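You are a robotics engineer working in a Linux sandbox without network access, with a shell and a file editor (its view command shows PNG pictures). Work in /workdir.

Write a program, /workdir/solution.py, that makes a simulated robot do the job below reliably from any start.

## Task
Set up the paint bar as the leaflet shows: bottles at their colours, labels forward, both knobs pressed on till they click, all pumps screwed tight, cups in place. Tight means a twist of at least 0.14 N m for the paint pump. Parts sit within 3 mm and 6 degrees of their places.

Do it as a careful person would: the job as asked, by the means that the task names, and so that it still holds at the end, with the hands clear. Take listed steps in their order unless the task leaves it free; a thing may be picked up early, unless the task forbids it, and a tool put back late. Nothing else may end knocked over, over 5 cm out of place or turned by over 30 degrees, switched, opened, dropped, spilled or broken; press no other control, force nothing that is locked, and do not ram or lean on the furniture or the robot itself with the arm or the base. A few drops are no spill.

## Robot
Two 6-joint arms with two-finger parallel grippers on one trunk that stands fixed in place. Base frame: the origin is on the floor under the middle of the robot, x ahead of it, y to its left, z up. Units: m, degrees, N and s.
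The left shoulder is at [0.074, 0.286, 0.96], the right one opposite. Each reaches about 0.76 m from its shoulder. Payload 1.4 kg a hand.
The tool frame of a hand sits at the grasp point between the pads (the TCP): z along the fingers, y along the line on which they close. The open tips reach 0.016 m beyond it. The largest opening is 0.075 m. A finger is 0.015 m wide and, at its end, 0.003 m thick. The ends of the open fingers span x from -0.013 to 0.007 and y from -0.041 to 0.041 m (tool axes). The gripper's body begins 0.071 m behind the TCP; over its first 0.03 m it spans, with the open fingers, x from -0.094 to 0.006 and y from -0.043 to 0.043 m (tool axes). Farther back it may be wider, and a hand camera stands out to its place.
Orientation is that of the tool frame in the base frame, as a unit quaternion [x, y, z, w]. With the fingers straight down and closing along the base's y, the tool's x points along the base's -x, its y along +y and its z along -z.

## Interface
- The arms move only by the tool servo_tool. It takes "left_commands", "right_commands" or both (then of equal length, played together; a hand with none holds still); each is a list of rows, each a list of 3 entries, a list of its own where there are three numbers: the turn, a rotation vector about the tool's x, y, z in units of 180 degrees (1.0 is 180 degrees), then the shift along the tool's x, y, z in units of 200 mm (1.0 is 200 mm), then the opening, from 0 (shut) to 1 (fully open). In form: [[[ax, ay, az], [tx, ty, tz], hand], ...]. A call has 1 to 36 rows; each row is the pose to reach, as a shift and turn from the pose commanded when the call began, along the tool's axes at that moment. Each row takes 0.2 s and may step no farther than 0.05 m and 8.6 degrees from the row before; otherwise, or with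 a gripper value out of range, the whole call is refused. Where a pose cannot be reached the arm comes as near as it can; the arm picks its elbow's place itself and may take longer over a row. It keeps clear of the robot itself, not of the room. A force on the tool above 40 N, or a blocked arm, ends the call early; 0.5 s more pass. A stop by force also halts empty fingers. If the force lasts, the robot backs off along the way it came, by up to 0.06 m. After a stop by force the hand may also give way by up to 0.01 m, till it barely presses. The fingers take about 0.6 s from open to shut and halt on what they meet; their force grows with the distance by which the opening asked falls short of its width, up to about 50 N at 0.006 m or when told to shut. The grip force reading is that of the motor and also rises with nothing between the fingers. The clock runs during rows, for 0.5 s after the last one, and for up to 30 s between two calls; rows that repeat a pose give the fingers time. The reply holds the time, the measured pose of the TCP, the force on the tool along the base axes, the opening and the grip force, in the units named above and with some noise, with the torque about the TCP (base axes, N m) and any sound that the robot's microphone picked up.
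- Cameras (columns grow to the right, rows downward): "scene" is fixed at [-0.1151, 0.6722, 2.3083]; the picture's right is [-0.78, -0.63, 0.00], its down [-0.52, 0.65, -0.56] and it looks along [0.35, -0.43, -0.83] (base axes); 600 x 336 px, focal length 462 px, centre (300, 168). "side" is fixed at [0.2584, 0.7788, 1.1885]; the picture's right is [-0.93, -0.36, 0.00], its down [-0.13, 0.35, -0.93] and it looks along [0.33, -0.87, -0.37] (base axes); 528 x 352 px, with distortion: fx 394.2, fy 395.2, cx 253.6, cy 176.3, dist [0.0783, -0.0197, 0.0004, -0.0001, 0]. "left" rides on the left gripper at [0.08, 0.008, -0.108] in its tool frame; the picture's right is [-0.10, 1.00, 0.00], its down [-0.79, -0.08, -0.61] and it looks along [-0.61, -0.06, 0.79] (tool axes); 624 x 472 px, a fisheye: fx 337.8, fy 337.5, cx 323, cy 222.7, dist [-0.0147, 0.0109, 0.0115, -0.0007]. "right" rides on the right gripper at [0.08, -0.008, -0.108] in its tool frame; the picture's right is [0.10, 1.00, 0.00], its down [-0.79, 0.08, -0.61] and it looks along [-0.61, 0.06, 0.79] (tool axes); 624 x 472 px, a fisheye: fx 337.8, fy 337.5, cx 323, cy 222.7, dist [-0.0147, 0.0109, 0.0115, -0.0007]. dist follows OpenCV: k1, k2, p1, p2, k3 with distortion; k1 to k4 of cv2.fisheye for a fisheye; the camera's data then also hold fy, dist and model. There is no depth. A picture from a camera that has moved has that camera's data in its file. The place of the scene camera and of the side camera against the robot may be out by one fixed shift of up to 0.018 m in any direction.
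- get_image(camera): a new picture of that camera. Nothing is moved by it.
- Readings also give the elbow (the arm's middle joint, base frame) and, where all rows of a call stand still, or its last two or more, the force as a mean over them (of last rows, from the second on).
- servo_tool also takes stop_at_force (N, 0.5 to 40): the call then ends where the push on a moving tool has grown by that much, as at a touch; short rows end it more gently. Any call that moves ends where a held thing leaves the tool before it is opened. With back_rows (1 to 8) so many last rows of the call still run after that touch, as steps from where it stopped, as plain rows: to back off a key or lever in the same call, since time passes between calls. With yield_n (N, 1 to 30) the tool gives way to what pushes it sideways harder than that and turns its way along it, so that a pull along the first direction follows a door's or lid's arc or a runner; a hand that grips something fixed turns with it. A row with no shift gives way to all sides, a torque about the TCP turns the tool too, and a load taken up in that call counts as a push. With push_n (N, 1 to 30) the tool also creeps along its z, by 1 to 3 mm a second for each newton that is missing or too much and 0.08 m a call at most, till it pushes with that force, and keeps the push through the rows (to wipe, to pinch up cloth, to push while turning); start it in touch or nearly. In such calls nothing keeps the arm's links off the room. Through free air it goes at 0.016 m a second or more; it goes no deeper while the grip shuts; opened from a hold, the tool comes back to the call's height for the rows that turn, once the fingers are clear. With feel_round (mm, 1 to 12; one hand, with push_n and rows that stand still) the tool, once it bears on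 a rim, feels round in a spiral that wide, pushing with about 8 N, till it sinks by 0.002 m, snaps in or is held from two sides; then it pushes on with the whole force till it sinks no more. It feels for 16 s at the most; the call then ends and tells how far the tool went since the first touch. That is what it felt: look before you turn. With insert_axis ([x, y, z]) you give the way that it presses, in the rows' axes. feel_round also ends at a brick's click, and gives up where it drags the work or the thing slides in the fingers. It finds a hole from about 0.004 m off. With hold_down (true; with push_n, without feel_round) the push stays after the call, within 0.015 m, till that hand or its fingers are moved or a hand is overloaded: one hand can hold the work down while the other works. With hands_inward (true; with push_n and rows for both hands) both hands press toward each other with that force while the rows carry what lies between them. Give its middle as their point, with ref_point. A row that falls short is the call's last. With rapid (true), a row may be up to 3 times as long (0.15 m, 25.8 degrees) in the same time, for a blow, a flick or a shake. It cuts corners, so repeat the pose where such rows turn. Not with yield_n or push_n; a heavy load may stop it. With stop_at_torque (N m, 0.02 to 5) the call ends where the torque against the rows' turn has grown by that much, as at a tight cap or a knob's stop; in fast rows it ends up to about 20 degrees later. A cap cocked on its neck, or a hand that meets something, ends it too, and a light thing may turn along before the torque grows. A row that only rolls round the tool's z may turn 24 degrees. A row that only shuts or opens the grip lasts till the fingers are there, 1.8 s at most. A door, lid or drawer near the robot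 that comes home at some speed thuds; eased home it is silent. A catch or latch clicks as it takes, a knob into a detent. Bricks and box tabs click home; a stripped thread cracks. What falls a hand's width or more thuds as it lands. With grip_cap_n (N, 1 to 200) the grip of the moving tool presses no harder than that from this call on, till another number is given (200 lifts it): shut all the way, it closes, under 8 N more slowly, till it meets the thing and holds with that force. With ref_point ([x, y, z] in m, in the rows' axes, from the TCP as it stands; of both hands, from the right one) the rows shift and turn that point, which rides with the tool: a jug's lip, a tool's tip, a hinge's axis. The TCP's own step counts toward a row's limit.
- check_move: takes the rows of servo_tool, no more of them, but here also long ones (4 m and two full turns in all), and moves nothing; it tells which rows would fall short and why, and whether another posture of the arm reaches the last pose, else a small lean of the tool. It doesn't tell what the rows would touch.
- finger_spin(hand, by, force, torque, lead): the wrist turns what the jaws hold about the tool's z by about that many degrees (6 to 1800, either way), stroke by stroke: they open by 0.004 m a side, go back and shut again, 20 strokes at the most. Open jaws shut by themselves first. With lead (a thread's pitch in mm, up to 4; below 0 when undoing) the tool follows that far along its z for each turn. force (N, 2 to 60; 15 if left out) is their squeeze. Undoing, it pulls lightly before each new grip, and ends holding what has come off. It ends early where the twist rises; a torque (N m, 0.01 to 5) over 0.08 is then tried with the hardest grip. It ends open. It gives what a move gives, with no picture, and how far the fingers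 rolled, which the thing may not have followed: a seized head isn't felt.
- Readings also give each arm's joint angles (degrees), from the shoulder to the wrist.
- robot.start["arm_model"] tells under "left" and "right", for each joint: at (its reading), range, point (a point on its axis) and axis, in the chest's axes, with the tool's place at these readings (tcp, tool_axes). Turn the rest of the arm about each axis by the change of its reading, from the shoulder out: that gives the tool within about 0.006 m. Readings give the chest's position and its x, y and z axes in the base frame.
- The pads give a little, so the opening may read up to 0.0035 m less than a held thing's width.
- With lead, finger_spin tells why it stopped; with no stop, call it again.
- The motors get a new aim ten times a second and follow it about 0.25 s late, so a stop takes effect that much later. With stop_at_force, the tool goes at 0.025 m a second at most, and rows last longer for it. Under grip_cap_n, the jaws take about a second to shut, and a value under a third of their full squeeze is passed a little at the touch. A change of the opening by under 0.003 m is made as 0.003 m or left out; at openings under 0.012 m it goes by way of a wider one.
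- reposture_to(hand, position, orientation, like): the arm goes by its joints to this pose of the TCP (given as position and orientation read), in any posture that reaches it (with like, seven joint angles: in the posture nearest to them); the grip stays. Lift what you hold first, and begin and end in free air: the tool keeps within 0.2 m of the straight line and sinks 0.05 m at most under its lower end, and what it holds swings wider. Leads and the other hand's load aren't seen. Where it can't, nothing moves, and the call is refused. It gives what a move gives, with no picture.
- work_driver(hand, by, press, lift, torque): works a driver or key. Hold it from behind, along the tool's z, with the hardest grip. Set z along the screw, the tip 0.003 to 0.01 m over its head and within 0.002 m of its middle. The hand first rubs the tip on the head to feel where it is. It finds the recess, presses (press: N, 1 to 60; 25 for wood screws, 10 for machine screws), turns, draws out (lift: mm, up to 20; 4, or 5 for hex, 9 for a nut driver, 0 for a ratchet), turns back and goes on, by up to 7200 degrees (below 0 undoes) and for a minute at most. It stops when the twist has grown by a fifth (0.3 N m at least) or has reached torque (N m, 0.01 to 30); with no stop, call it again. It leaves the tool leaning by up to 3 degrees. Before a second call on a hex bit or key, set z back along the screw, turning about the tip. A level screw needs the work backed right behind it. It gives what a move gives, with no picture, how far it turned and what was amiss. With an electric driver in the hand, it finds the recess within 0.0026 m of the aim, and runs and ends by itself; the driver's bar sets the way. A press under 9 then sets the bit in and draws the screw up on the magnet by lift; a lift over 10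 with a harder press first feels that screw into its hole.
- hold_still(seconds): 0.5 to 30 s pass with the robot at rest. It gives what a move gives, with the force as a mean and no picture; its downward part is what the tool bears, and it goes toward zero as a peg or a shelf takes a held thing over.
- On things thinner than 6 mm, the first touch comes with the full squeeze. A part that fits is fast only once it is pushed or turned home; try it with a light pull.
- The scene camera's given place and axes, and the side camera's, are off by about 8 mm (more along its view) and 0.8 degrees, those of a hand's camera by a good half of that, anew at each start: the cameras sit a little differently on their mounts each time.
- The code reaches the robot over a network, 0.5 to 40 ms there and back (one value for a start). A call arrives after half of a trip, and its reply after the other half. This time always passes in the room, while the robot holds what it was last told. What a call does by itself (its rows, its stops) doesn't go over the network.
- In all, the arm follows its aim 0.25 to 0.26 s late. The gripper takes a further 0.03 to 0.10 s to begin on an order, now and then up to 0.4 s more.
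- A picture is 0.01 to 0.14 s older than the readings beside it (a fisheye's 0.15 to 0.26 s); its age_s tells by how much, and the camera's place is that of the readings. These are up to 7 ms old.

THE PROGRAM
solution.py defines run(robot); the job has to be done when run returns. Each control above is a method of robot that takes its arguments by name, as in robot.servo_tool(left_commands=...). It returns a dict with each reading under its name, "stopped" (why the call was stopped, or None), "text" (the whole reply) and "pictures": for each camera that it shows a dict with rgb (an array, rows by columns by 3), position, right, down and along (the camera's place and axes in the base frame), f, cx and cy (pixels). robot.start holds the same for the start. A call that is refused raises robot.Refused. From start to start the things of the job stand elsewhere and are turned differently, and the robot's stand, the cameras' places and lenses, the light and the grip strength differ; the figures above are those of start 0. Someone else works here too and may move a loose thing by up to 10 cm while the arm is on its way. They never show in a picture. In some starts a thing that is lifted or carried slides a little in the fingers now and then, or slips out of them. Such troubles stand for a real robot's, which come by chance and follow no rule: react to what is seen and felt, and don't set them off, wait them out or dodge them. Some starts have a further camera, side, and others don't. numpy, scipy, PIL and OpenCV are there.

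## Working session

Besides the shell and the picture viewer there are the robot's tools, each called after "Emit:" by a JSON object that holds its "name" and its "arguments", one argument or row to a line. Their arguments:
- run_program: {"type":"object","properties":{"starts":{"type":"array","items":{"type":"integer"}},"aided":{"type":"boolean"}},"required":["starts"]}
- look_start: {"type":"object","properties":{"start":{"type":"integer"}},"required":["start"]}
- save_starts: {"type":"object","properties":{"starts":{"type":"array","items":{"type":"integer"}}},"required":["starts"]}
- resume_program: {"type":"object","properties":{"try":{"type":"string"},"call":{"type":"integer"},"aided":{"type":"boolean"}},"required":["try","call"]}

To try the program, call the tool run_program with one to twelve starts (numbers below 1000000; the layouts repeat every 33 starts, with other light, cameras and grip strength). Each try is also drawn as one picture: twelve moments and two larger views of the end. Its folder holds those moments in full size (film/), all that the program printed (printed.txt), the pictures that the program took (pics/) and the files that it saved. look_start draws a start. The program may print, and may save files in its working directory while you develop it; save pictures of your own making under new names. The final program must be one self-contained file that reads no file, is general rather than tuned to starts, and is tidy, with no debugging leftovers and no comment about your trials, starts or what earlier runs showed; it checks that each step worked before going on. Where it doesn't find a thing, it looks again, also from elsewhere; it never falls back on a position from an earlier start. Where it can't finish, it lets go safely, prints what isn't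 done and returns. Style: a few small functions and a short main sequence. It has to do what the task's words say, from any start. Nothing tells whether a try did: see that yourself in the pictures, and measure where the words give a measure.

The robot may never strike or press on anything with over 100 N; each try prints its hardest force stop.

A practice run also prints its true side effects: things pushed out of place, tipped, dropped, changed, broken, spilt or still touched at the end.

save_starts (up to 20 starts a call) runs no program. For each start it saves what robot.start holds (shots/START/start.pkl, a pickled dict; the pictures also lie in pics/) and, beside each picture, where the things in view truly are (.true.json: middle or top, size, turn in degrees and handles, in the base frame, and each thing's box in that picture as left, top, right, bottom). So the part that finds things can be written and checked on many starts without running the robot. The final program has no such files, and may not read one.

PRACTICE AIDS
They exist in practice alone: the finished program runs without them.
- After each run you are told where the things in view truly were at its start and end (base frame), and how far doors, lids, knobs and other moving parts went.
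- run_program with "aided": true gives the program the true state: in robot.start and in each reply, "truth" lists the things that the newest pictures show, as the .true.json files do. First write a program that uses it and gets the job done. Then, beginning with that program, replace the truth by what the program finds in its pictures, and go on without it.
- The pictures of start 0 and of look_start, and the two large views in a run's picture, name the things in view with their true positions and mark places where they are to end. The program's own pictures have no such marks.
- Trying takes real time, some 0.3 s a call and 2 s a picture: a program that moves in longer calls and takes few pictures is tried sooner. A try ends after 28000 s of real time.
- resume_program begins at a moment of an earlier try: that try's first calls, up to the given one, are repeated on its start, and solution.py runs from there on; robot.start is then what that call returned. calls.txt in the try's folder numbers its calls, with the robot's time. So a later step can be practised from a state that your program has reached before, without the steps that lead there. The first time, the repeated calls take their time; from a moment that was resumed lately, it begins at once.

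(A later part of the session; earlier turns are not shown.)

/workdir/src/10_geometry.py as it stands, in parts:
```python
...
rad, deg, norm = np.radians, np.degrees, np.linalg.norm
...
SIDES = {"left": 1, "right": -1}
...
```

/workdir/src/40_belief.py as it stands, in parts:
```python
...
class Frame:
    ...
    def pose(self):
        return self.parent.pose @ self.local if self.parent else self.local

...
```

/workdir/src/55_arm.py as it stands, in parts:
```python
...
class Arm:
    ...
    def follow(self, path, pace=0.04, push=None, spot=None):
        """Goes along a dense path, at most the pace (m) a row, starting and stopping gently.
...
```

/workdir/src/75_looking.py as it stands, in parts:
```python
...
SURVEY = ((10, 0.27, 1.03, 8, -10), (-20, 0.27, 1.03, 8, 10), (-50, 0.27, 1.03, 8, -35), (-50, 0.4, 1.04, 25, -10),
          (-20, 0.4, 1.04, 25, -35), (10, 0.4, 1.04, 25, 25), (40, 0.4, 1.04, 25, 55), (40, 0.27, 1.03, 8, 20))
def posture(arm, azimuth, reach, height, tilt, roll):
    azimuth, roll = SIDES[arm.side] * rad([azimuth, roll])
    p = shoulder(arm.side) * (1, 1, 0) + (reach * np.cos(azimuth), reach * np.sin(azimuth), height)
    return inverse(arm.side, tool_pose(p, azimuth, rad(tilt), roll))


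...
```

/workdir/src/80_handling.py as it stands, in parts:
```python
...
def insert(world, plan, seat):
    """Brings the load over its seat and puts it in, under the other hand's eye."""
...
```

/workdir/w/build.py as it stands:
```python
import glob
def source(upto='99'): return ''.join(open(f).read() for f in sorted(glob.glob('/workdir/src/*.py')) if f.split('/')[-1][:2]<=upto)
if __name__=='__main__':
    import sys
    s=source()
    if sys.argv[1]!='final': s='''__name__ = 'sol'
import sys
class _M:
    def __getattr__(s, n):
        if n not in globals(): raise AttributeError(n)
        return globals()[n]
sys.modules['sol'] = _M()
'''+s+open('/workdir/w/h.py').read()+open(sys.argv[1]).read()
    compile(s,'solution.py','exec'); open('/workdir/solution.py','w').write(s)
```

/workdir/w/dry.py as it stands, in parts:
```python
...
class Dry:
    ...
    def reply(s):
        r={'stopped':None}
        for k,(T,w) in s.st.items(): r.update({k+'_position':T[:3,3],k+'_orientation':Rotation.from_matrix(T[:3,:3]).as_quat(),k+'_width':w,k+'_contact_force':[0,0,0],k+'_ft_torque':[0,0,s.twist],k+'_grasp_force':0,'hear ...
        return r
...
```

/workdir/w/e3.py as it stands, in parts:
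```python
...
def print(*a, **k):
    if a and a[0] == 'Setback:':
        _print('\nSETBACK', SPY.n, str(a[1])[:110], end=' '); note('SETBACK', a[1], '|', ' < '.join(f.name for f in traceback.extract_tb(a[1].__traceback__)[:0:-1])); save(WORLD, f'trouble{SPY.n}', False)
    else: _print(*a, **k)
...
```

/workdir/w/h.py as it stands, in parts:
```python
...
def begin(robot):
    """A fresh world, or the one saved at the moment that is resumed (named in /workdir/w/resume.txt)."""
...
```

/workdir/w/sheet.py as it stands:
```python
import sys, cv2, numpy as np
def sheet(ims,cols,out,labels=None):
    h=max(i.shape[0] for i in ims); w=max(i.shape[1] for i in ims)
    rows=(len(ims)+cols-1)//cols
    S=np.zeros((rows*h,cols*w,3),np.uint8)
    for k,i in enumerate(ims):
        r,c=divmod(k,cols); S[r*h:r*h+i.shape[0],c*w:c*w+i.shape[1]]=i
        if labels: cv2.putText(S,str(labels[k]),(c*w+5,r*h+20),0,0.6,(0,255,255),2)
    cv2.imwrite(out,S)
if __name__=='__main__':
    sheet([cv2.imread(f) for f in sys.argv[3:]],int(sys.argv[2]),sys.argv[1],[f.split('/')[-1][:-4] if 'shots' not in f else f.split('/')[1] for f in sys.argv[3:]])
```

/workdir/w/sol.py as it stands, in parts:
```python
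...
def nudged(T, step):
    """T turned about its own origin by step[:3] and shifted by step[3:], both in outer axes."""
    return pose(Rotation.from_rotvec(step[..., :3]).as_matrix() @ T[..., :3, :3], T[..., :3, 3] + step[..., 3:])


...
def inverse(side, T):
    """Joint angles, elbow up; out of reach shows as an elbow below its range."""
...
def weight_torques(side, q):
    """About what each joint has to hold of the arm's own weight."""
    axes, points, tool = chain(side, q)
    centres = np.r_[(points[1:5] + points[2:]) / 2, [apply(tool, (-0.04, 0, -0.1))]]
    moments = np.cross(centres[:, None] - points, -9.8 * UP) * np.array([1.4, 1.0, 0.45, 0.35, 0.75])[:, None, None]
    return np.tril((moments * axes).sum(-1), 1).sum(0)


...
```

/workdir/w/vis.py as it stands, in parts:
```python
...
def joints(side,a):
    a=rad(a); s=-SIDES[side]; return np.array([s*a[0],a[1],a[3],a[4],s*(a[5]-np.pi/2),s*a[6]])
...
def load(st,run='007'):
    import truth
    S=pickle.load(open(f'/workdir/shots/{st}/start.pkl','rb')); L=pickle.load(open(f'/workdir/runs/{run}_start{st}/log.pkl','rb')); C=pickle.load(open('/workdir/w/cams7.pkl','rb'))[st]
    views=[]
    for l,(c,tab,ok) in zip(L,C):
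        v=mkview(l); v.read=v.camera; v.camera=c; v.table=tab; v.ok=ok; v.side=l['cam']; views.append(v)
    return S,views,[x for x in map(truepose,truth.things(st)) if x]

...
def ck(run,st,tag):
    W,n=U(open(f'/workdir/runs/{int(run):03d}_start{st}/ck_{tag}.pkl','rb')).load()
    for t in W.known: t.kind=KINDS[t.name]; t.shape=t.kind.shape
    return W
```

```bash
cd /workdir && python - <<'E'
import sys; sys.path.insert(0,'w')
from vis import *
np.set_printoptions(suppress=True,precision=1,linewidth=160)
for st in (4,11,17):
  FR=pickle.load(open(f'runs/016_start{st}/fr.pkl','rb')); seen=set()
  for k,e in enumerate(FR[1:]):
    side,rows,T,stopped,F,M,ctx=e
    if 'aim' in ctx and ctx['aim'][3]>rad(74) and ctx['aim'][1]>rad(25):
        q=inverse(side,T); key=tuple(np.round(deg(ctx['aim'])/4))
        if key not in seen: print(st,k,side,len(rows),'aim',deg(ctx['aim']),'d',deg(q-ctx['aim']),F,M)
        seen.add(key)
d=pickle.load(open('shots/0/start.pkl','rb')); print([(j['range'],j['at']) for j in d['arm_model']['left']['joints']] if 'joints' in d['arm_model']['left'] else d['arm_model']['left'])
E
```

```text
4 434 right 4 aim [ 10.6  59.3  44.9  77.7   0.4 -81.9] d [-0.1 -0.5 -0.   0.5 -0.1 -0.1] [0.3, -0.7, -1.0] [-0.01, -0.03, -0.02]
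4 781 right 5 aim [-20.5  72.8  31.6  77.7   1.1 -17.3] d [ 0.1  0.9 -2.   1.6 -0.3  0. ] [-0.6, 0.6, 0.7] [0.01, -0.01, -0.01]
4 1615 left 11 aim [-48.1  52.   36.4  81.3 -25.5 -86.1] d [-0.   0.  -1.1 -5.1 -0.4 -0.1] [-0.1, -0.1, -0.6] [-0.09, -0.05, -0.03]
4 1617 left 4 aim [-47.6  50.   44.3  75.3 -25.7 -85. ] d [-0.2  0.4 -0.1  2.9 -0.3 -0.2] [1.0, -1.4, -0.4] [-0.05, -0.01, 0.03]
4 1631 left 4 aim [-36.   53.   33.1  83.7  24.1  85. ] d [  0.7  -2.2   1.2 -15.5  -0.3  -0.8] [-6.2, 5.5, -1.4] [-0.26, -0.34, -0.09]
4 1674 left 13 aim [-43.9  51.1  37.4  81.2 -15.6 -82.1] d [ 0.3 -1.   1.1 -5.8 -0.4  0.1] [0.0, 0.8, 1.0] [-0.02, -0.06, -0.06]
4 1683 left 6 aim [-45.2  43.9  44.9  83.  -16.4 -82.7] d [ 1.  -1.5 10.7 -7.8  0.4  0.6] [3.4, -2.1, 25.4] [-0.5, -0.42, -0.03]
4 1684 left 3 aim [-44.3  37.8  54.4  81.2 -16.  -82.2] d [ 0.1  4.3  1.2 -5.9 -0.   0. ] [4.8, -2.6, 23.8] [-0.47, -0.36, 0.03]
4 1687 left 3 aim [-40.2  38.4  63.7  81.9 -14.6 -74.1] d [ 0.  -0.4  0.3 -2.   0.1 -0. ] [0.2, -0.6, 0.7] [-0.11, -0.06, 0.01]
4 1740 right 4 aim [42.9 50.2 44.1 82.6 25.4 78.3] d [ 0.2 -0.3  0.8 -0.4 -0.2  0. ] [0.8, 0.3, 0.7] [-0.02, 0.05, 0.03]
4 1742 right 3 aim [42.7 44.8 45.9 79.3 24.8 81.2] d [ 0.   0.5 -0.5  0.4 -0.   0.1] [0.3, 0.5, 0.8] [-0.01, -0.02, 0.02]
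4 1756 right 4 aim [46.9 48.9 48.3 80.6 34.4 81.8] d [ 0.2  0.3 -0.8  0.5  0.1  0.1] [-0.2, -1.2, -1.0] [0.04, 0.05, 0.01]
4 1772 right 4 aim [47.4 48.8 48.8 80.5 35.5 82.7] d [ 0.3 -0.4  1.  -0.8  0.2  0.2] [0.3, -0.6, -0.5] [0.01, 0.01, 0.01]
4 1793 left 8 aim [-44.   50.1  40.1  79.2 -15.1 -83.2] d [-0.2  0.  -0.7 -3.6 -0.4 -0.3] [-1.4, 2.9, 0.2] [-0.1, -0.06, -0.01]
4 1795 left 3 aim [-43.6  49.3  45.8  74.3 -15.2 -83.5] d [-0.1 -1.1 -2.4  1.6  0.5 -0.4] [1.5, -3.0, 5.5] [0.1, 0.07, -0.05]
4 1802 left 4 aim [-44.5  43.4  45.5  75.9 -15.5 -83.9] d [ 0.3  3.9  0.7 -1.5 -1.6 -0.3] [-0.1, -1.8, 13.7] [0.23, 0.29, -0.01]
11 570 right 5 aim [-34.3  48.3  58.5  76.9 -60.7  -5. ] d [-0.1  1.1 -0.9  0.7 -0.  -0.3] [0.9, 0.1, -0.4] [0.0, 0.03, 0.03]
11 625 left 4 aim [-29.8  31.7  72.9  74.7   4.5 110.2] d [-0.   0.5 -0.4  0.3 -0.  -0.1] [0.1, -0.2, -0.3] [-0.03, -0.04, -0.01]
11 645 left 3 aim [-29.1  27.1  70.   77.2  11.2 109.3] d [-0.   0.1 -0.6  0.5 -0.  -0.1] [0.0, -0.9, -1.2] [-0.01, -0.03, -0.01]
11 680 left 4 aim [-24.6  35.6  67.9  77.5  14.7 105.3] d [ 0.1 -0.3  1.3 -0.9 -0.1  0.1] [-0.4, 0.6, -0.7] [-0.01, -0.01, 0.01]
11 682 left 3 aim [-25.4  28.2  69.6  76.7  16.  103.8] d [ 0.3  0.  -0.5  0.6  0.3  0.2] [0.8, -0.7, 0.2] [0.0, -0.01, -0.03]
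11 754 left 26 aim [-31.5  47.8  45.5  80.6  -3.9 -51.2] d [-0.  -0.6  0.6 -0.1  0.  -0.1] [-1.8, 1.2, 0.0] [-0.02, -0.01, -0.01]
11 756 left 3 aim [-31.2  46.5  51.8  75.5  -4.  -51.2] d [-0.1  0.4 -0.1 -0.2 -0.1 -0.1] [2.2, -1.8, 0.2] [-0.01, 0.02, -0.02]
11 770 left 4 aim [-36.8  40.5  58.2  80.8   4.2 113.7] d [ 0.1 -0.3  0.6 -0.1 -0.3 -0. ] [-1.8, 0.8, -0.2] [-0.05, 0.0, 0.03]
11 772 left 24 aim [-33.7  33.5  48.1  86.4   1.4 -19.3] d [ 0.2 -0.1 -0.2 -0.4 -0.2 -0.1] [-0.2, -0.1, -0.9] [-0.04, -0.02, -0.01]
11 773 left 12 aim [-30.8  43.7  52.4  80.   -5.  -80.7] d [ 0.   0.2 -0.2  0.3  0.   0.2] [-0.8, 0.6, 0.7] [0.0, -0.01, 0.01]
11 775 left 3 aim [-30.5  43.3  57.8  75.1  -5.  -80.5] d [ 0.1  0.4 -0.  -0.  -0.1 -0.3] [1.2, -0.1, 0.4] [0.0, 0.04, 0.01]
11 789 left 4 aim [-37.1  40.8  57.8  81.2   4.  113.7] d [ 0.  -0.4 -0.2  0.2  0.1 -0. ] [-1.1, 1.4, -0.8] [0.03, -0.01, 0.06]
11 791 left 24 aim [-27.9  32.2  47.3  80.9   0.4 -12.9] d [-0.  -0.3  0.9 -0.7 -0.2  0. ] [0.8, 0.0, 0.3] [-0.02, 0.03, -0.03]
11 792 left 6 aim [-31.8  47.9  45.6  79.7  -3.4 -41.6] d [ 0.1 -0.1 -0.5 -0.7  0.1  0.2] [-1.8, 1.0, -1.2] [-0.01, 0.01, -0.02]
11 794 left 3 aim [-31.9  47.3  51.1  74.7  -3.4 -41.5] d [-0.1  0.6 -1.6  0.9 -0.1 -0.3] [1.9, -0.7, -0.1] [-0.02, 0.02, 0.02]
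11 811 left 30 aim [-30.5  39.2  51.5  85.3  -5.  -80.5] d [-0.1 -0.1 -0.5  0.1 -0.   4.7] [-0.3, 0.2, -0.3] [0.03, -0.02, -0.04]
11 815 left 3 aim [-30.8  43.3  58.5  74.3  -5.  -80.5] d [ 0.2  0.4 -0.4  0.1  0.   0. ] [0.5, -0.7, 0.1] [-0.02, 0.03, 0.05]
11 832 left 5 aim [-31.1  30.5  58.7  76.7   2.2 106.2] d [-0.  -0.4  0.3 -0.4 -0.2 -0. ] [1.0, -1.1, 1.1] [-0.01, 0.02, -0.02]
11 913 left 15 aim [-46.   49.1  43.8  77.5 -23.7 -74.7] d [-0.   0.1 -0.5  0.4  0.1 -0. ] [-0.1, 0.7, 0.0] [0.01, 0.0, -0.01]
11 928 left 4 aim [-34.4  50.2  41.4  79.   24.1  73.9] d [-0.  -0.5  0.4 -0.4 -0.1 -0.2] [-2.3, 1.5, -0.1] [-0.03, 0.03, 0.01]
11 929 left 3 aim [-34.3  45.6  39.7  84.9  24.1  73.9] d [ 0.1  0.8 -0.5 -0.7  0.2  0.4] [0.5, -0.4, -0.2] [-0.01, -0.01, 0.02]
11 932 right 22 aim [ 34.4  42.   46.5  85.4 -16.5 -71.5] d [ 0.1  0.2 -0.8  0.6  0.   0.4] [-1.6, -0.2, 0.2] [0.04, -0.05, -0.03]
11 933 right 3 aim [ 34.5  46.2  48.3  79.3 -16.5 -71.5] d [ 0.  -0.5  0.3 -0.  -0.   0.3] [0.5, -0.8, 0.0] [-0.02, 0.0, -0.01]
11 935 right 3 aim [ 35.4  45.6  53.5  74.2 -16.6 -70.7] d [-0.  -0.1  0.7 -0.3  0.1 -0.2] [1.3, -0.1, 0.0] [-0.04, -0.01, -0.01]
11 948 right 4 aim [37.9 47.5 46.1 81.  13.4 80.8] d [ 0.   0.1 -0.5  0.4  0.   0.3] [0.7, 0.4, 0.2] [0.02, 0.01, 0.02]
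11 951 right 11 aim [ 34.   35.3  33.3  75.3 -10.8  34.2] d [ 0.  -0.2  0.1 -0.6 -0.   0.3] [0.0, 0.5, -1.0] [0.0, 0.0, 0.0]
11 966 right 4 aim [37.9 48.1 43.9 82.8 13.1 80.4] d [ 0.1 -1.   0.8 -0.7  0.2 -0.2] [-0.2, -0.2, 0.7] [0.01, -0.01, 0.01]
11 969 right 26 aim [ 34.7  48.1  45.2  82.8 -16.8 -81.8] d [-0.2 -0.2 -0.2 -0.2 -0.3 -0.1] [0.8, 0.3, 0.6] [-0.02, -0.02, -0.04]
11 971 right 3 aim [ 35.2  47.3  51.3  77.5 -17.  -81.1] d [-0.1  0.3  0.5 -0.4 -0.  -0.3] [0.0, 0.6, 0.8] [0.03, 0.0, 0.01]
11 981 right 9 aim [36.6 48.5 53.  76.1 12.8 90.1] d [ 0.1  0.3 -0.7  0.4  0.5 -0.2] [1.3, 0.1, 3.0] [0.03, -0.02, 0.05]
11 982 right 2 aim [36.6 48.8 52.3 76.5 13.3 89.9] d [ 0.   0.3 -0.5  0.5  0.1  0.2] [-2.4, -1.5, -0.5] [0.03, 0.0, 0.02]
11 984 right 4 aim [37.8 51.9 37.8 88.4 13.4 91.2] d [-0.1 -0.3 -0.2 -3.3  0.  -0.2] [-1.4, -1.1, -0.6] [0.1, -0.05, -0.03]
11 986 right 5 aim [39.2 50.6 31.3 80.8  2.7 87.5] d [ 0.1  1.  -5.5  2.  -0.1  0.3] [-1.6, -0.9, -1.0] [0.02, -0.05, 0.03]
11 1006 right 3 aim [38.4 40.2 51.5 79.6 13.2 60.1] d [ 0.  -0.2  0.1 -0.1  0.   0. ] [0.6, 0.5, 0.9] [0.0, -0.01, 0.02]
11 1088 right 30 aim [  31.9   30.3   65.7   84.3   -6.7 -114.7] d [ -7.9  -1.6   8.8  -8.9 -11.8  56.3] [-1.3, -0.8, -0.1] [0.0, -0.02, 0.0]
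11 1090 right 3 aim [  31.9   34.8   67.7   77.7   -6.6 -114.8] d [ 0.1 -0.2 -0.1 -0.1 -0.1  0.1] [-0.4, -0.7, -0.6] [-0.03, 0.01, 0.0]
11 1108 right 4 aim [ 25.7  35.1  68.   76.3   3.3 109. ] d [-0.3  0.2  0.3  0.  -0.1 -0.3] [0.7, 0.1, -0.8] [0.02, -0.03, -0.01]
11 1110 right 3 aim [ 23.3  32.5  66.8  78.    4.4 105.7] d [ 0.2 -0.1 -0.1  0.4  0.2  0.2] [0.5, -0.7, -0.3] [-0.01, -0.05, 0.0]
11 1132 right 6 aim [27.7 31.1 58.3 74.5 -0.1 90.4] d [ 0.  -0.   0.4  0.  -0.   0.2] [-0.5, -0.6, -0.8] [0.02, 0.03, 0.0]
11 1148 right 4 aim [ 30.6  41.4  58.1  84.   12.3 114.6] d [-0.3  0.3 -0.1  0.   0.  -0.1] [-1.1, -0.4, -0.3] [-0.01, -0.01, -0.01]
11 1252 left 13 aim [-40.   25.9  97.3  83.8 -39.  -31.8] d [ 0.3  0.1  0.1 -0.3  0.1  0.5] [0.3, -0.5, -0.3] [-0.01, -0.03, -0.01]
11 1302 left 13 aim [-11.7  35.6  76.   79.5  -6.   22. ] d [-0.1 -0.4  0.1  0.1 -0.2 -0. ] [0.2, -0.7, -1.9] [-0.01, 0.0, -0.02]
11 1303 left 17 aim [-57.2  30.2  75.3  76.1 -13.9  72.2] d [-0.2 -1.   1.1 -0.9 -0.2  0.1] [1.3, -1.5, -0.3] [0.0, 0.03, 0.01]
11 1337 left 6 aim [-58.6  32.7  69.5  81.5 -14.6  70.7] d [-0.2 -0.5  1.  -0.4 -0.1 -0.2] [1.4, -1.5, 0.1] [-0.02, 0.01, -0.03]
17 138 right 16 aim [  8.3  43.3  61.   77.9 -39.9 -47.7] d [ 0.1 -0.3  0.2 -1.   0.6  0.3] [0.2, 0.5, -0.2] [0.0, 0.0, -0.02]
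17 336 right 18 aim [-39.1  69.1  51.9  75.3 -25.8  58.7] d [-0.1 -0.4  1.  -0.3  0.2  0.6] [-0.9, -0.1, 0.2] [-0.02, 0.01, 0.01]
17 341 right 4 aim [-41.3  73.   43.1  82.4 -25.4  56.4] d [-0.3  0.4  0.1 -0.3 -0.3 -0.1] [-1.8, 1.4, 1.0] [0.02, 0.0, -0.01]
17 544 right 5 aim [13.6 43.4 67.8 75.3 59.9  6.8] d [ 0.2 -0.1  1.1 -0.2  0.2  0.7] [1.3, 1.5, 0.7] [-0.01, -0.01, 0.01]
17 581 left 8 aim [-29.6  39.5  59.9  74.4  -3.4 -51.2] d [ 0.2  0.6 -1.4  0.4 -0.  -0.3] [-1.9, 0.7, -1.6] [-0.04, 0.01, -0.03]
17 597 left 4 aim [-35.1  33.9  68.6  76.9   4.6 113.6] d [ 0.2  0.3 -1.2  0.7  0.  -0.1] [-0.8, -0.5, -0.2] [0.01, 0.02, 0.01]
17 600 left 22 aim [-28.9  36.8  64.4  74.7  -4.9 -80.6] d [ 0.1 -0.   0.1  0.7  0.2  0.4] [-0.8, 0.0, 0.3] [0.02, 0.01, -0.03]
17 617 left 4 aim [-35.1  33.6  70.   75.3   4.5 113.5] d [-0.2  0.2 -0.1  0.3 -0.2 -0.3] [-0.6, 0.6, -0.4] [-0.03, 0.01, 0.01]
17 635 left 4 aim [-34.9  34.1  69.9  75.4   4.8 114.1] d [ 0.1  0.3  1.1 -0.6 -0.1  0.1] [-0.7, 0.0, 0.0] [-0.01, 0.02, 0.01]
17 655 left 4 aim [-30.2  39.3  61.7  81.1  14.7 107.8] d [ 0.3 -0.5  0.8 -0.   0.1  0.6] [-1.5, 0.4, 0.3] [-0.03, 0.01, 0.0]
17 712 left 10 aim [-46.2  35.7  57.6  83.7 -10.9 -75.8] d [ 0.3 -0.1 -0.1  0.2  0.4  0.3] [-0.5, 1.0, 0.0] [0.0, 0.01, 0.0]
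17 713 left 6 aim [-49.9  45.1  53.7  78.  -34.3 -91.5] d [-0.1  1.1 -2.3  0.7 -0.  -0.3] [1.3, -0.3, 0.2] [0.02, 0.04, -0.01]
17 728 left 4 aim [-28.   47.3  50.4  80.8  35.9  90.3] d [ 0.1  0.  -0.3  0.1 -0.2  0.1] [-1.3, 0.6, 0.4] [0.0, 0.02, -0.01]
17 730 left 28 aim [-40.6  42.1  44.7  74.7 -15.7 -78.8] d [ 0.1 -0.6  0.1 -0.9 -0.2  0.3] [0.0, -0.6, 0.4] [0.0, 0.0, -0.05]
17 731 left 4 aim [-40.5  46.7  47.1  80.6 -14.1 -81.8] d [-0.3 -0.7  1.8 -0.3 -0.1 -0.4] [-0.5, 1.7, 0.6] [0.0, -0.04, 0.01]
17 733 left 3 aim [-40.1  46.1  52.6  75.5 -14.6 -81.2] d [ 0.   0.3  0.3 -0.3  0.1  0.1] [0.5, -1.1, 0.7] [0.01, 0.0, -0.01]
17 747 left 4 aim [-37.4  48.2  45.4  81.7  15.2  80.9] d [-0.1 -0.3  0.7 -0.6  0.  -0.2] [-1.5, 0.2, 0.2] [0.0, 0.02, 0.03]
17 749 left 8 aim [-40.6  37.3  45.8  81.7  10.3  39.1] d [ 0.1  0.5 -1.5  0.9 -0.2  0.5] [-0.2, -1.2, -0.2] [0.02, 0.04, 0.03]
17 766 left 4 aim [-37.4  48.6  44.6  82.3  15.2  81.1] d [ 0.  -0.4  0.1  0.  -0.  -0.1] [-1.3, 1.8, 0.3] [0.01, 0.02, 0.0]
17 784 left 4 aim [-37.2  47.   46.8  81.   15.2  80.5] d [ 0.1 -0.6  1.  -0.2 -0.1 -0. ] [-2.1, -0.2, -0.4] [0.03, 0.01, -0.01]
17 786 left 14 aim [-36.6  33.   43.5  75.8 -11.7  13.9] d [ 0.   0.2 -0.8 -0.4 -0.2 -0.1] [1.9, -1.4, 2.0] [-0.04, 0.02, 0.03]
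17 787 left 16 aim [-49.7  44.9  55.1  76.7 -34.3 -91.3] d [ 0.   0.4 -0.3  0.8  0.3  0. ] [0.1, -0.3, -0.1] [-0.01, 0.06, -0.01]
17 867 right 9 aim [32.8 42.2 65.3 74.2 14.8 91.7] d [ 0.  -0.1  0.2 -0.3  0.  -0.4] [-1.5, -0.5, 2.4] [-0.05, -0.01, 0.02]
17 870 right 4 aim [34.2 42.8 55.5 83.7 14.9 92.8] d [ 0.3  0.2 -0.5  0.4  0.   0. ] [-1.1, -1.3, 0.3] [0.0, 0.02, 0.04]
17 872 right 6 aim [43.6 30.2 52.5 81.5 15.8 89.3] d [ 0.2  0.2 -0.3 -0.9 -0.3 -0. ] [0.4, 0.3, -0.5] [-0.02, 0.0, 0.02]
17 873 right 30 aim [ 35.7  41.6  56.7  83.2  -4.9 -95.5] d [ 0.  -1.   1.  -0.2  1.   8.3] [0.5, 0.8, 0.3] [-0.04, 0.03, -0.01]
17 876 right 3 aim [ 35.6  41.3  61.8  78.6  -5.  -95.4] d [ 0.   0.5 -0.8  0.4  0.2 -0. ] [0.9, 1.2, 0.1] [-0.02, 0.0, -0.02]
17 879 right 3 aim [ 35.9  41.4  66.1  74.2  -5.1 -95.1] d [-0.1 -0.   1.1 -0.7 -0.1 -0.2] [0.2, 0.9, 0.4] [0.05, -0.01, 0.0]
17 891 right 4 aim [ 29.1  40.   60.4  82.6   4.2 108.4] d [ 0.  -0.2 -0.3  0.   0.   0.2] [-1.0, 0.1, -1.4] [0.01, 0.01, 0.01]
17 894 right 18 aim [ 34.8  46.7  48.3  82.7  -3.6 -46.3] d [ 0.2 -0.8  0.1 -0.8 -0.2  0.4] [-0.8, -1.3, -0.2] [0.0, 0.01, -0.04]
17 896 right 3 aim [ 35.   46.2  53.7  77.7  -3.5 -46.1] d [-0.1  0.6 -0.2  0.3 -0.2 -0.4] [0.0, -0.6, 0.6] [0.0, 0.01, 0.04]
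17 909 right 4 aim [ 29.3  38.4  63.6  80.2   4.  108.6] d [-0.1  0.1  1.  -0.7  0.  -0.2] [0.0, -1.0, 0.0] [-0.01, 0.02, 0.02]
17 912 right 19 aim [ 35.7  42.5  56.   82.3  -5.  -85.5] d [-0.1  0.   1.9 -0.6  0.4 -0.1] [0.2, 0.1, 0.0] [0.0, -0.01, 0.0]
17 914 right 3 aim [ 35.6  42.2  61.   77.6  -5.  -85.2] d [ 0.   0.1  1.5 -0.9  0.2  0. ] [-0.9, 1.0, 0.0] [0.01, 0.01, 0.0]
17 932 right 24 aim [ 34.8  46.4  49.6  81.7  -3.6 -46.3] d [ 0.1  0.  -1.1  1.2 -0.1 -0.3] [-0.3, -0.8, 0.2] [-0.01, 0.0, -0.01]
17 934 right 3 aim [ 35.   46.1  54.6  76.9  -3.6 -46.1] d [ 0.1 -0.1  0.3 -0.5 -0.   0.2] [0.8, 0.0, 0.5] [0.03, -0.01, 0.03]
17 947 right 4 aim [31.6 47.3 48.7 79.3  1.2  9.6] d [-0.1  0.3  0.3 -0.   0.2  0.2] [-0.9, -0.2, 0.8] [0.0, 0.0, -0.03]
17 948 right 4 aim [ 25.9  44.5  50.6  78.4 -12.4  14.3] d [-0.1 -0.3  0.5 -0.7  0.1 -0.1] [1.4, 0.8, 0.7] [-0.02, 0.01, 0.01]
17 1167 right 23 aim [ 28.1  34.3  68.7  76.4  -5.  -72.9] d [-0.2 -0.2  0.3 -0.2 -0.6 -0. ] [-0.9, -0.4, -0.3] [0.01, -0.03, -0.02]
17 1184 right 4 aim [ 21.5  30.7  74.7  77.4   4.3 110.5] d [ 0.1 -0.3  0.4  0.3  0.   0.5] [-0.8, -0.4, -1.2] [0.01, -0.01, 0.06]
17 1186 right 23 aim [ 26.   28.4  61.2  77.8  -1.9 -14.1] d [-0.2 -0.4  0.6 -0.3 -0.1 -0.3] [-0.3, -0.3, -0.3] [-0.06, -0.02, 0.01]
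17 1187 right 10 aim [ 28.   35.2  67.5  76.2  -4.4 -63.1] d [ 0.3  0.2 -0.9 -0.4  0.   0.1] [0.1, -0.3, 0.2] [-0.06, 0.0, -0.03]
17 1207 right 10 aim [  23.1   35.6   67.1   83.1  -14.3 -108.7] d [-0.2  0.1 -0.8  0.7 -0.1 -0.3] [-0.1, -0.2, -0.2] [-0.01, 0.02, 0.0]
17 1209 right 3 aim [  23.5   35.3   72.    78.4  -14.5 -108.1] d [ 0.1  0.1  0.5 -0.8  0.1  0.1] [0.4, -0.1, 2.8] [0.06, -0.02, 0.03]
17 1221 right 10 aim [ 25.3  36.2  72.5  80.   12.8 104.5] d [ 0.5 -0.4  0.2 -1.1  1.5 -0.1] [0.3, 1.8, 13.1] [-0.28, 0.11, 0.09]
17 1222 right 2 aim [ 25.8  35.8  72.6  78.9  14.3 104.3] d [ 0.1 -0.2  0.1 -0.2  0.1  0.2] [2.2, 1.3, 12.4] [-0.27, 0.16, 0.04]
17 1224 right 4 aim [ 27.3  39.2  63.3  87.6  14.5 106.3] d [ 0.4  2.5  2.8 -2.4  0.4  0.5] [0.9, -0.5, -0.1] [0.02, -0.04, -0.01]
17 1241 right 4 aim [ 26.6  36.1  67.2  81.9  14.  104.9] d [ 0.3  0.2  0.7 -0.4 -0.2 -0. ] [0.4, -0.7, -0.3] [0.01, 0.0, 0.01]
17 1246 right 3 aim [  23.4   35.3   72.4   77.9  -14.5 -108.2] d [ 0.2  0.2  0.8 -0.8  0.   0.3] [1.3, -0.7, 0.4] [0.0, -0.01, 0.0]
{'at': [46.16, 21.47, 0.0, 74.04, 84.03, 90.26, 45.96], 'range': [[-148.0, 173.0], [-88.0, 118.0], [0.0, 0.0], [2.0, 175.0], [-88.0, 88.0], [2.0, 178.0], [-118.0, 118.0]], 'point': [[0.06, 0.3, -0.0409], [0.0738, 0.2856, 0.0], [0.0738, 0.2856, 0.0], [0.1408, 0.2158, 0.2457], [0.3137, 0.0358, 0.2819], [0.3415, 0.0069, 0.2082], [0.3144, 0.0353, 0.1726]], 'axis': [[0.0, 0.0, -1.0], [0.7213, 0.6926, 0.0], [0.0, 0.0, 0.0], [0.7213, 0.6926, 0.0], [0.7213, 0.6926, 0.0], [0.6926, -0.7213, 0.0081], [-0.0088, 0.0027, 1.0]], 'slides': [False, False, False, False, False, False, False], 'tcp': [0.2716, 0.0351, 0.0412], 'tool_axes': [[-1.0, 0.0035, -0.0088], [0.0036, 1.0, -0.0027], [0.0088, -0.0027, -1.0]]}
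```

```bash
cd /workdir && cat > w/e4.py <<'E'
def run(robot):
    global WORLD
    WORLD = world = begin(robot); arm = world.arms[0]
    park_q = posture(arm, *SURVEY[-1])
    def go(q):
        try: arm.follow(np.linspace(arm.joints.q, q, 60)[1:])
        except Trouble as t: print('T', t)
        arm.trim *= 0
    world.arms[1].follow(np.linspace(world.arms[1].joints.q, posture(world.arms[1], *SURVEY[-1]), 60)[1:])
    for base in ([-44, 40, 37, 0, -16, -82], [-44, 40, 37, 0, -16, 0], [-36, 43, 33, 0, 24, 85], [-44, 20, 70, 0, -16, -82], [0, 40, 37, 0, -16, -82], [-44, 40, 37, 0, 0, -82], [-44, 40, 37, 0, -16, -60], [-44, 40, 37, 0, -16, -110], [-44, 51, 37, 0, -16, -82]):
        out = []
        for j4 in (65, 78, 86):
            q = rad(np.array(base, float)); q[3] = rad(j4); go(q)
            out.append('%.1f F%.0f' % (deg(arm.joints.q[3]), norm(arm.force)))
        print(base, out, [l for l in arm.reply['text'].split('\n') if not l.startswith(('left_', 'right_', 'chest', 't:', 'truth', '{', ' '))][:3])
E
python w/build.py w/e4.py; python - <<'E'
import sys; sys.path.insert(0,'w')
from vis import *
for st in (4,11,17):
    w=ck(16,st,'end'); w=w[0] if isinstance(w,tuple) else w
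    for a in w.arms: print(st,a.side,deg(a.joints.errors[:12]).round(1))
E
```

```text
4 left [ 0.2 -0.1 -0.   8.   1.1 -1.   0.   0.   0.   0.3  0.6  0. ]
4 right [ 0.1  0.   0.3 -0.5 -0.8  2.6  0.   0.  -0.   0.4  1.1  0. ]
11 left [ 0.   0.3 -0.1  3.   0.4 -0.   0.   0.   0.   0.4  1.   0. ]
11 right [ 0.   1.1 -0.3  2.5  1.3 -2.6  0.   0.  -0.   0.4  0.8  0. ]
17 left [ 0.1  0.8 -0.1  2.8  0.5  1.4  0.   0.   0.   0.3  1.2  0. ]
17 right [ 0.1  0.2  0.1 -1.2 -0.4  1.   0.   0.  -0.   0.4  1.   0. ]
```

Emit:
{"name": "run_program", "arguments": {
  "starts": [4],
  "aided": true
}}

```text
start 4: the program ran to its end; ended at 54 s after 28 calls; force stops 0; side effects: none; picture: runs/017_start4/film.png
truly, at the start (base frame, m): paint bar base middle [0.576, 0.02, 0.816], turned -88.0 degrees; white paint bottle middle [0.625, 0.325, 0.814], turned -85.0 degrees; portion cup middle [0.48, 0.424, 0.762], turned -151.0 degrees; yellow paint bottle middle [0.535, 0.325, 0.814], turned -94.0 degrees; portion cup middle [0.466, 0.322, 0.762], turned 21.0 degrees; red paint bottle middle [0.723, 0.358, 0.808], turned 98.0 degrees; portion cup middle [0.39, 0.413, 0.762], turned -90.0 degrees; blue paint bottle middle [0.563, 0.442, 0.814], turned -42.0 degrees; portion cup middle [0.361, 0.326, 0.762], turned 119.0 degrees; neck plate middle [0.511, -0.198, 0.758], turned 0.0 degrees; cup rail middle [0.51, 0.237, 0.754], turned 0.0 degrees; paint pump middle [0.404, -0.391, 0.761], turned 148.0 degrees; paint pump middle [0.497, -0.307, 0.761], turned -3.0 degrees; paint pump middle [0.548, -0.392, 0.761], turned 91.0 degrees; paint pump middle [0.713, -0.345, 0.755], turned -17.0 degrees; post knob middle [0.387, -0.247, 0.755], turned -119.0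 degrees
truly, at the end (base frame, m): paint bar base middle [0.576, 0.02, 0.816], turned -88.0 degrees; white paint bottle middle [0.625, 0.325, 0.814], turned -85.0 degrees; portion cup middle [0.48, 0.424, 0.762], turned -151.0 degrees; yellow paint bottle middle [0.535, 0.325, 0.814], turned -94.0 degrees; portion cup middle [0.466, 0.322, 0.762], turned 21.0 degrees; red paint bottle middle [0.723, 0.358, 0.808], turned 98.0 degrees; portion cup middle [0.39, 0.413, 0.762], turned -90.0 degrees; blue paint bottle middle [0.563, 0.442, 0.814], turned -42.0 degrees; portion cup middle [0.361, 0.326, 0.762], turned 119.0 degrees; neck plate middle [0.511, -0.198, 0.758], turned 0.0 degrees; cup rail middle [0.51, 0.237, 0.754], turned 0.0 degrees; paint pump middle [0.404, -0.391, 0.761], turned 148.0 degrees; paint pump middle [0.497, -0.307, 0.761], turned -3.0 degrees; paint pump middle [0.548, -0.392, 0.761], turned 91.0 degrees; paint pump middle [0.713, -0.345, 0.755], turned -17.0 degrees; post knob middle [0.387, -0.247, 0.755], turned -119.0 degrees
[-44, 40, 37, 0, -16, -82] ['65.1 F2', '76.4 F0', '77.5 F2'] ["left joints allow a turn about the tool's z of: [0.0, -30.0]"]
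[-44, 40, 37, 0, -16, 0] ['74.4 F3', '76.7 F1', '77.8 F1'] ["left joints allow a turn about the tool's z of: [120.0, -120.0]"]
[-36, 43, 33, 0, 24, 85] ['71.6 F1', '71.8 F2', '73.8 F1'] ['left hand out of reach, approached as far as the arm can: row 3 (row 3: joint 4 at its end (1 is at the shoulder); short by 0.016 m and 5.0 degrees)', "left joints allow a turn about the tool's z of: [30.0, 0.0]"]
[-44, 20, 70, 0, -16, -82] ['81.9 F2', '79.8 F1', '82.6 F0'] ["left joints allow a turn about the tool's z of: [10.0, -30.0]"]
[0, 40, 37, 0, -16, -82] ['67.9 F2', '73.1 F2', '73.9 F2'] ['left hand out of reach, approached as far as the arm can: row 2 (row 2: joint 4 at its end (1 is at the shoulder); short by 0.007 m and 2.0 degrees)', "left joints allow a turn about the tool's z of: [0.0, -30.0]"]
[-44, 40, 37, 0, 0, -82] ['63.0 F1', '74.9 F3', '77.5 F1'] ['left hand out of reach, approached as far as the arm can: row 3 (row 3: joint 4 at its end (1 is at the shoulder); short by 0.017 m and 4.0 degrees)', "left joints allow a turn about the tool's z of: [0.0, -30.0]", 'stops so far: 1']
[-44, 40, 37, 0, -16, -60] ['74.9 F2', '77.3 F0', '78.0 F2'] ["left joints allow a turn about the tool's z of: [0.0, -50.0]", 'stops so far: 1']
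[-44, 40, 37, 0, -16, -110] ['73.0 F2', '77.2 F2', '77.6 F1'] ["left joints allow a turn about the tool's z of: [0.0, 0.0]", 'stops so far: 1']
[-44, 51, 37, 0, -16, -82] ['66.6 F1', '75.3 F4', '75.3 F2'] ["left joints allow a turn about the tool's z of: [0.0, -30.0]", 'stops so far: 1']
```

```bash
cd /workdir && cat > w/fr1.py <<'E'
from vis import *
from scipy.optimize import least_squares
np.set_printoptions(suppress=True,precision=2,linewidth=170)
def seqs(run,st):
    """segments between stops: list of (side, [(row poses relative to the segment's start, reading, ctx, F)], start reading)"""
    FR=pickle.load(open(f'/workdir/runs/{run:03d}_start{st}/fr.pkl','rb')); out=[]
    for side in SIDES:
        T0=FR[0][side]; O=np.eye(4); seg=[]
        for s,rows,T,stopped,F,M,ctx in FR[1:]:
            if s!=side: continue
            if stopped:
                out.append((side,seg,T0)); seg=[]; T0=T; O=np.eye(4); continue
            P=O@pose(Rotation.from_rotvec(np.pi*np.array([r[0] for r in rows])).as_matrix(),0.2*np.array([r[1] for r in rows])); O=P[-1]
            seg.append((P,T,ctx,np.array(F)))
        out.append((side,seg,T0))
    return [o for o in out if len(o[1])>60]
if __name__=='__main__':
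  for st in (4,11,17):
    for side,seg,T0 in seqs(16,st):
        Q=np.array([inverse(side,T) for P,T,c,F in seg]); dq=np.diff(np.r_[[inverse(side,T0)],Q],axis=0)
        ok=np.array([('aim' in c and c['push'] is None and not c['load'] and norm(F)<4) for P,T,c,F in seg])&(Q[:,3]<rad(74))
        last=np.array([P[-1] for P,T,c,F in seg]); tau=np.array([weight_torques(side,q) for q in Q])
        def res(x):
            sl=inverse(side,nudged(T0,x[:6])@last)-Q
            pred=np.sign(dq)*(x[6:12]+x[12:18]*abs(tau))+x[18:24]*tau
            return np.r_[(deg(sl)-pred)[ok[:,None]&(abs(dq)>rad(2))],x[12:18]*[100,.1,.1,.1,.1,100],x[18:24]*[100,.1,.1,.1,.1,100]]
        r=least_squares(res,np.zeros(24),loss='soft_l1',f_scale=0.1); x=r.x
        print(st,side,len(seg),'a',x[6:12],'g',100*x[13:17],'sag',100*x[19:23],'rms %.2f'%np.std(r.fun),'tau2',np.percentile(abs(tau[:,1]),[10,90]).round(1))
E
cd w && python fr1.py
```

```text
4 left 81 a [ 0.2   0.16  0.51 -0.71  0.26  0.22] g [  6.31  -2.21 111.11 -34.2 ] sag [ -4.24   3.83  40.51 -66.66] rms 0.17 tau2 [ 8.  11.9]
4 left 96 a [0.1  0.38 7.84 0.69 0.22 0.52] g [   3.78 -125.11  -37.05   10.79] sag [-1.68  6.56  4.59 19.1 ] rms 0.25 tau2 [ 9.  11.8]
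4 left 184 a [ 0.16 -0.13 -0.51  0.1   0.21  0.26] g [10.05 15.91 23.37 91.11] sag [ -3.53   0.38  -4.49 -16.8 ] rms 0.21 tau2 [ 5.4 10.8]
4 left 256 a [0.16 0.97 0.08 0.23 0.47 0.42] g [ -3.41   7.32  26.35 -28.48] sag [  -3.91    0.03  -10.65 -155.92] rms 0.33 tau2 [ 7.8 11.2]
4 left 179 a [0.14 0.2  1.06 0.22 0.2  0.29] g [  5.65 -11.92  -5.25  92.56] sag [ -1.27   0.73 -27.71 -57.85] rms 0.24 tau2 [ 4.6 10.3]
4 right 726 a [ 0.16 -0.13 -0.55  0.25  0.3   0.3 ] g [  8.88  18.19  21.78 149.49] sag [ 0.23 -2.06 -4.26 47.9 ] rms 0.40 tau2 [ 5.5 11.3]
4 right 467 a [ 0.14 -0.02  0.8   0.19  0.14  0.26] g [  7.12  -7.63  -0.18 262.4 ] sag [  0.05  -1.97 -34.97  61.55] rms 0.37 tau2 [ 5.2 11.6]
11 left 171 a [0.11 0.27 1.79 0.31 0.17 0.28] g [  5.11 -26.25  -6.43  65.2 ] sag [ -1.08   3.82 -19.11 -49.91] rms 0.24 tau2 [ 5.4 12.4]
11 left 535 a [0.13 0.07 0.86 0.25 0.23 0.25] g [  7.33  -9.61  19.16 108.04] sag [  0.05   2.31 -17.46  38.47] rms 0.34 tau2 [ 5.5 11.5]
11 right 109 a [0.18 0.41 2.62 0.18 0.18 0.3 ] g [ -0.18 -43.52  13.05  32.04] sag [  1.52  -6.79   5.47 -55.22] rms 0.32 tau2 [4.8 9.1]
11 right 592 a [0.22 0.39 0.26 0.17 0.26 0.3 ] g [ 3.47  1.46 45.79 45.22] sag [ -2.82  -0.55   9.21 -31.09] rms 0.27 tau2 [ 5.5 11.2]
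17 left 659 a [0.22 0.25 0.41 0.31 0.32 0.35] g [  3.95   0.08 -10.21  40.13] sag [ -0.74   1.71 -22.62 -32.53] rms 0.32 tau2 [ 5.8 11.3]
17 right 846 a [0.14 0.26 0.33 0.09 0.28 0.31] g [ 4.05  1.03 45.34 42.97] sag [ -1.56  -1.88   7.95 -12.43] rms 0.33 tau2 [ 5.6 11.6]
```

```bash
cd /workdir/w && cat > fr2.py <<'E'
from fr1 import *
st=int(sys.argv[1]); side=sys.argv[2]; a,b=map(int,sys.argv[3:5])
FR=pickle.load(open(f'/workdir/runs/016_start{st}/fr.pkl','rb')); O=FR[0][side]; q0=o0=inverse(side,O); n=0
for s,rows,T,stopped,F,M,ctx in FR[1:]:
    if s!=side: continue
    P=O@pose(Rotation.from_rotvec(np.pi*np.array([r[0] for r in rows])).as_matrix(),0.2*np.array([r[1] for r in rows])); O=T if stopped else P[-1]
    q,o=inverse(side,T),inverse(side,O); n+=1
    if a<=n<=b: print(n,len(rows),'do',deg(o-o0)[:4],'dq',deg(q-q0)[:4],'slack',deg(o-q)[:4],'tau %.1f'%weight_torques(side,q)[1],'S' if stopped else '', 'L' if ctx.get('load') else '')
    q0,o0=q,o
E
python fr2.py 4 left 12 45 | cut -c1-170
```

```text
12 1 do [0. 0. 0. 0.] dq [0. 0. 0. 0.] slack [ 0.09 -0.25  0.56 -0.21] tau 7.6  
13 8 do [23.18  2.04 -2.38  1.45] dq [23.29  1.35 -1.48  1.19] slack [-0.02  0.44 -0.33  0.05] tau 7.7  
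14 1 do [0. 0. 0. 0.] dq [-0.    0.02 -0.03  0.01] slack [-0.02  0.42 -0.3   0.05] tau 7.7  
15 8 do [27.05 -4.17  6.09 -3.09] dq [27.07 -3.25  5.72 -2.94] slack [-0.03 -0.51  0.06 -0.11] tau 7.3  
16 1 do [0. 0. 0. 0.] dq [0. 0. 0. 0.] slack [-0.03 -0.51  0.06 -0.11] tau 7.3  
17 8 do [ 2.82 -9.86 10.01 17.66] dq [ 2.58 -9.88  9.66 17.45] slack [ 0.21 -0.49  0.41  0.1 ] tau 5.5  
18 1 do [0. 0. 0. 0.] dq [0. 0. 0. 0.] slack [ 0.21 -0.49  0.41  0.1 ] tau 5.5  
19 1 do [0. 0. 0. 0.] dq [-0.06 -0.25  0.38 -0.03] slack [ 0.27 -0.24  0.03  0.13] tau 5.4  
20 19 do [-56.47  40.01 -37.37 -37.32] dq [-56.09  39.79 -38.12 -36.51] slack [-0.11 -0.02  0.78 -0.68] tau 11.6  
21 8 do [-13.79  19.29  -0.29 -10.97] dq [-13.8   18.32   1.04 -12.09] slack [-0.1   0.96 -0.55  0.44] tau 13.1  
22 1 do [0. 0. 0. 0.] dq [ 0.02  0.    0.04 -0.05] slack [-0.13  0.96 -0.59  0.49] tau 13.1  
23 3 do [ 0.75  4.7  -5.17  0.98] dq [ 0.39  4.73 -4.86  0.76] slack [ 0.23  0.93 -0.9   0.71] tau 13.4  
24 2 do [ 0.26 -0.59 -0.34  0.28] dq [ 0.3   0.12 -1.99  1.44] slack [ 0.19  0.22  0.74 -0.45] tau 13.4  
25 1 do [0. 0. 0. 0.] dq [0. 0. 0. 0.] slack [ 0.19  0.22  0.74 -0.45] tau 13.4  
26 3 do [ 0.59  5.51 -5.19 -0.47] dq [ 0.5   4.95 -3.62 -1.67] slack [ 0.28  0.79 -0.83  0.75] tau 13.7  
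27 3 do [ 0.04 -1.44 -0.66  1.21] dq [ 0.04 -0.35 -2.2   2.42] slack [ 0.27 -0.3   0.72 -0.46] tau 13.7  
28 1 do [0. 0. 0. 0.] dq [ 0.01  0.15 -0.29 -0.08] slack [ 0.27 -0.45  1.01 -0.38] tau 13.7  
29 7 do [-0.09 -0.63 -1.76  0.21] dq [ 0.18 -1.08 -0.75 -0.17] slack [0. 0. 0. 0.] tau 13.7 S L
30 4 do [-0.02  0.72  2.16 -3.71] dq [-0.06  0.91  1.77 -3.29] slack [ 0.04 -0.19  0.4  -0.42] tau 13.8  L
31 9 do [-0.01  2.11  1.68  3.17] dq [-0.08 -0.35  1.44 -0.77] slack [0.11 2.26 0.64 3.51] tau 13.7  L
32 1 do [0. 0. 0. 0.] dq [-0.57  0.07 -0.28 -0.39] slack [0.68 2.19 0.92 3.9 ] tau 13.8  
33 5 do [ -2.02 -10.16  10.15  -1.85] dq [-1.05 -7.66 10.69  1.71] slack [-0.29 -0.31  0.38  0.34] tau 13.1  
34 7 do [  8.13 -14.06  -2.72   4.57] dq [  7.7  -13.87  -1.63   4.48] slack [ 0.15 -0.5  -0.71  0.44] tau 12.3  
35 21 do [ 62.09 -45.7   38.43  44.6 ] dq [ 62.12 -46.02  38.21  44.4 ] slack [ 0.11 -0.18 -0.49  0.64] tau 5.4  
36 1 do [0. 0. 0. 0.] dq [ 0.29 -0.06  0.11  0.15] slack [-0.18 -0.12 -0.6   0.49] tau 5.4  
37 7 do [-32.76  -0.62   8.77  -9.88] dq [-33.2   -1.19   8.28  -9.24] slack [ 0.25  0.45 -0.11 -0.14] tau 5.3  
38 1 do [0. 0. 0. 0.] dq [0. 0. 0. 0.] slack [ 0.25  0.45 -0.11 -0.14] tau 5.3  
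39 5 do [-15.86   1.51  -2.74  -3.01] dq [-15.6    1.51  -2.38  -2.98] slack [-0.    0.45 -0.47 -0.18] tau 5.7  
40 1 do [0. 0. 0. 0.] dq [-0.01  0.03 -0.03  0.  ] slack [ 0.01  0.42 -0.44 -0.18] tau 5.7  
41 6 do [-20.39 -13.48  10.88  -0.5 ] dq [-20.08 -12.66  10.39  -0.66] slack [-0.29 -0.4   0.04 -0.03] tau 3.9  
42 1 do [0. 0. 0. 0.] dq [-0.    0.01 -0.01  0.  ] slack [-0.29 -0.41  0.05 -0.03] tau 3.9  
43 6 do [ -6.51  17.25 -16.87 -18.08] dq [ -6.6   16.37 -16.55 -17.76] slack [-0.2   0.46 -0.26 -0.35] tau 6.7  
44 1 do [0. 0. 0. 0.] dq [ 0.05  0.09 -0.13  0.14] slack [-0.25  0.37 -0.13 -0.49] tau 6.7  
45 9 do [33.6   8.84 -9.45  2.33] dq [33.32  8.71 -8.97  1.37] slack [ 0.03  0.5  -0.61  0.47] tau 7.9  
```

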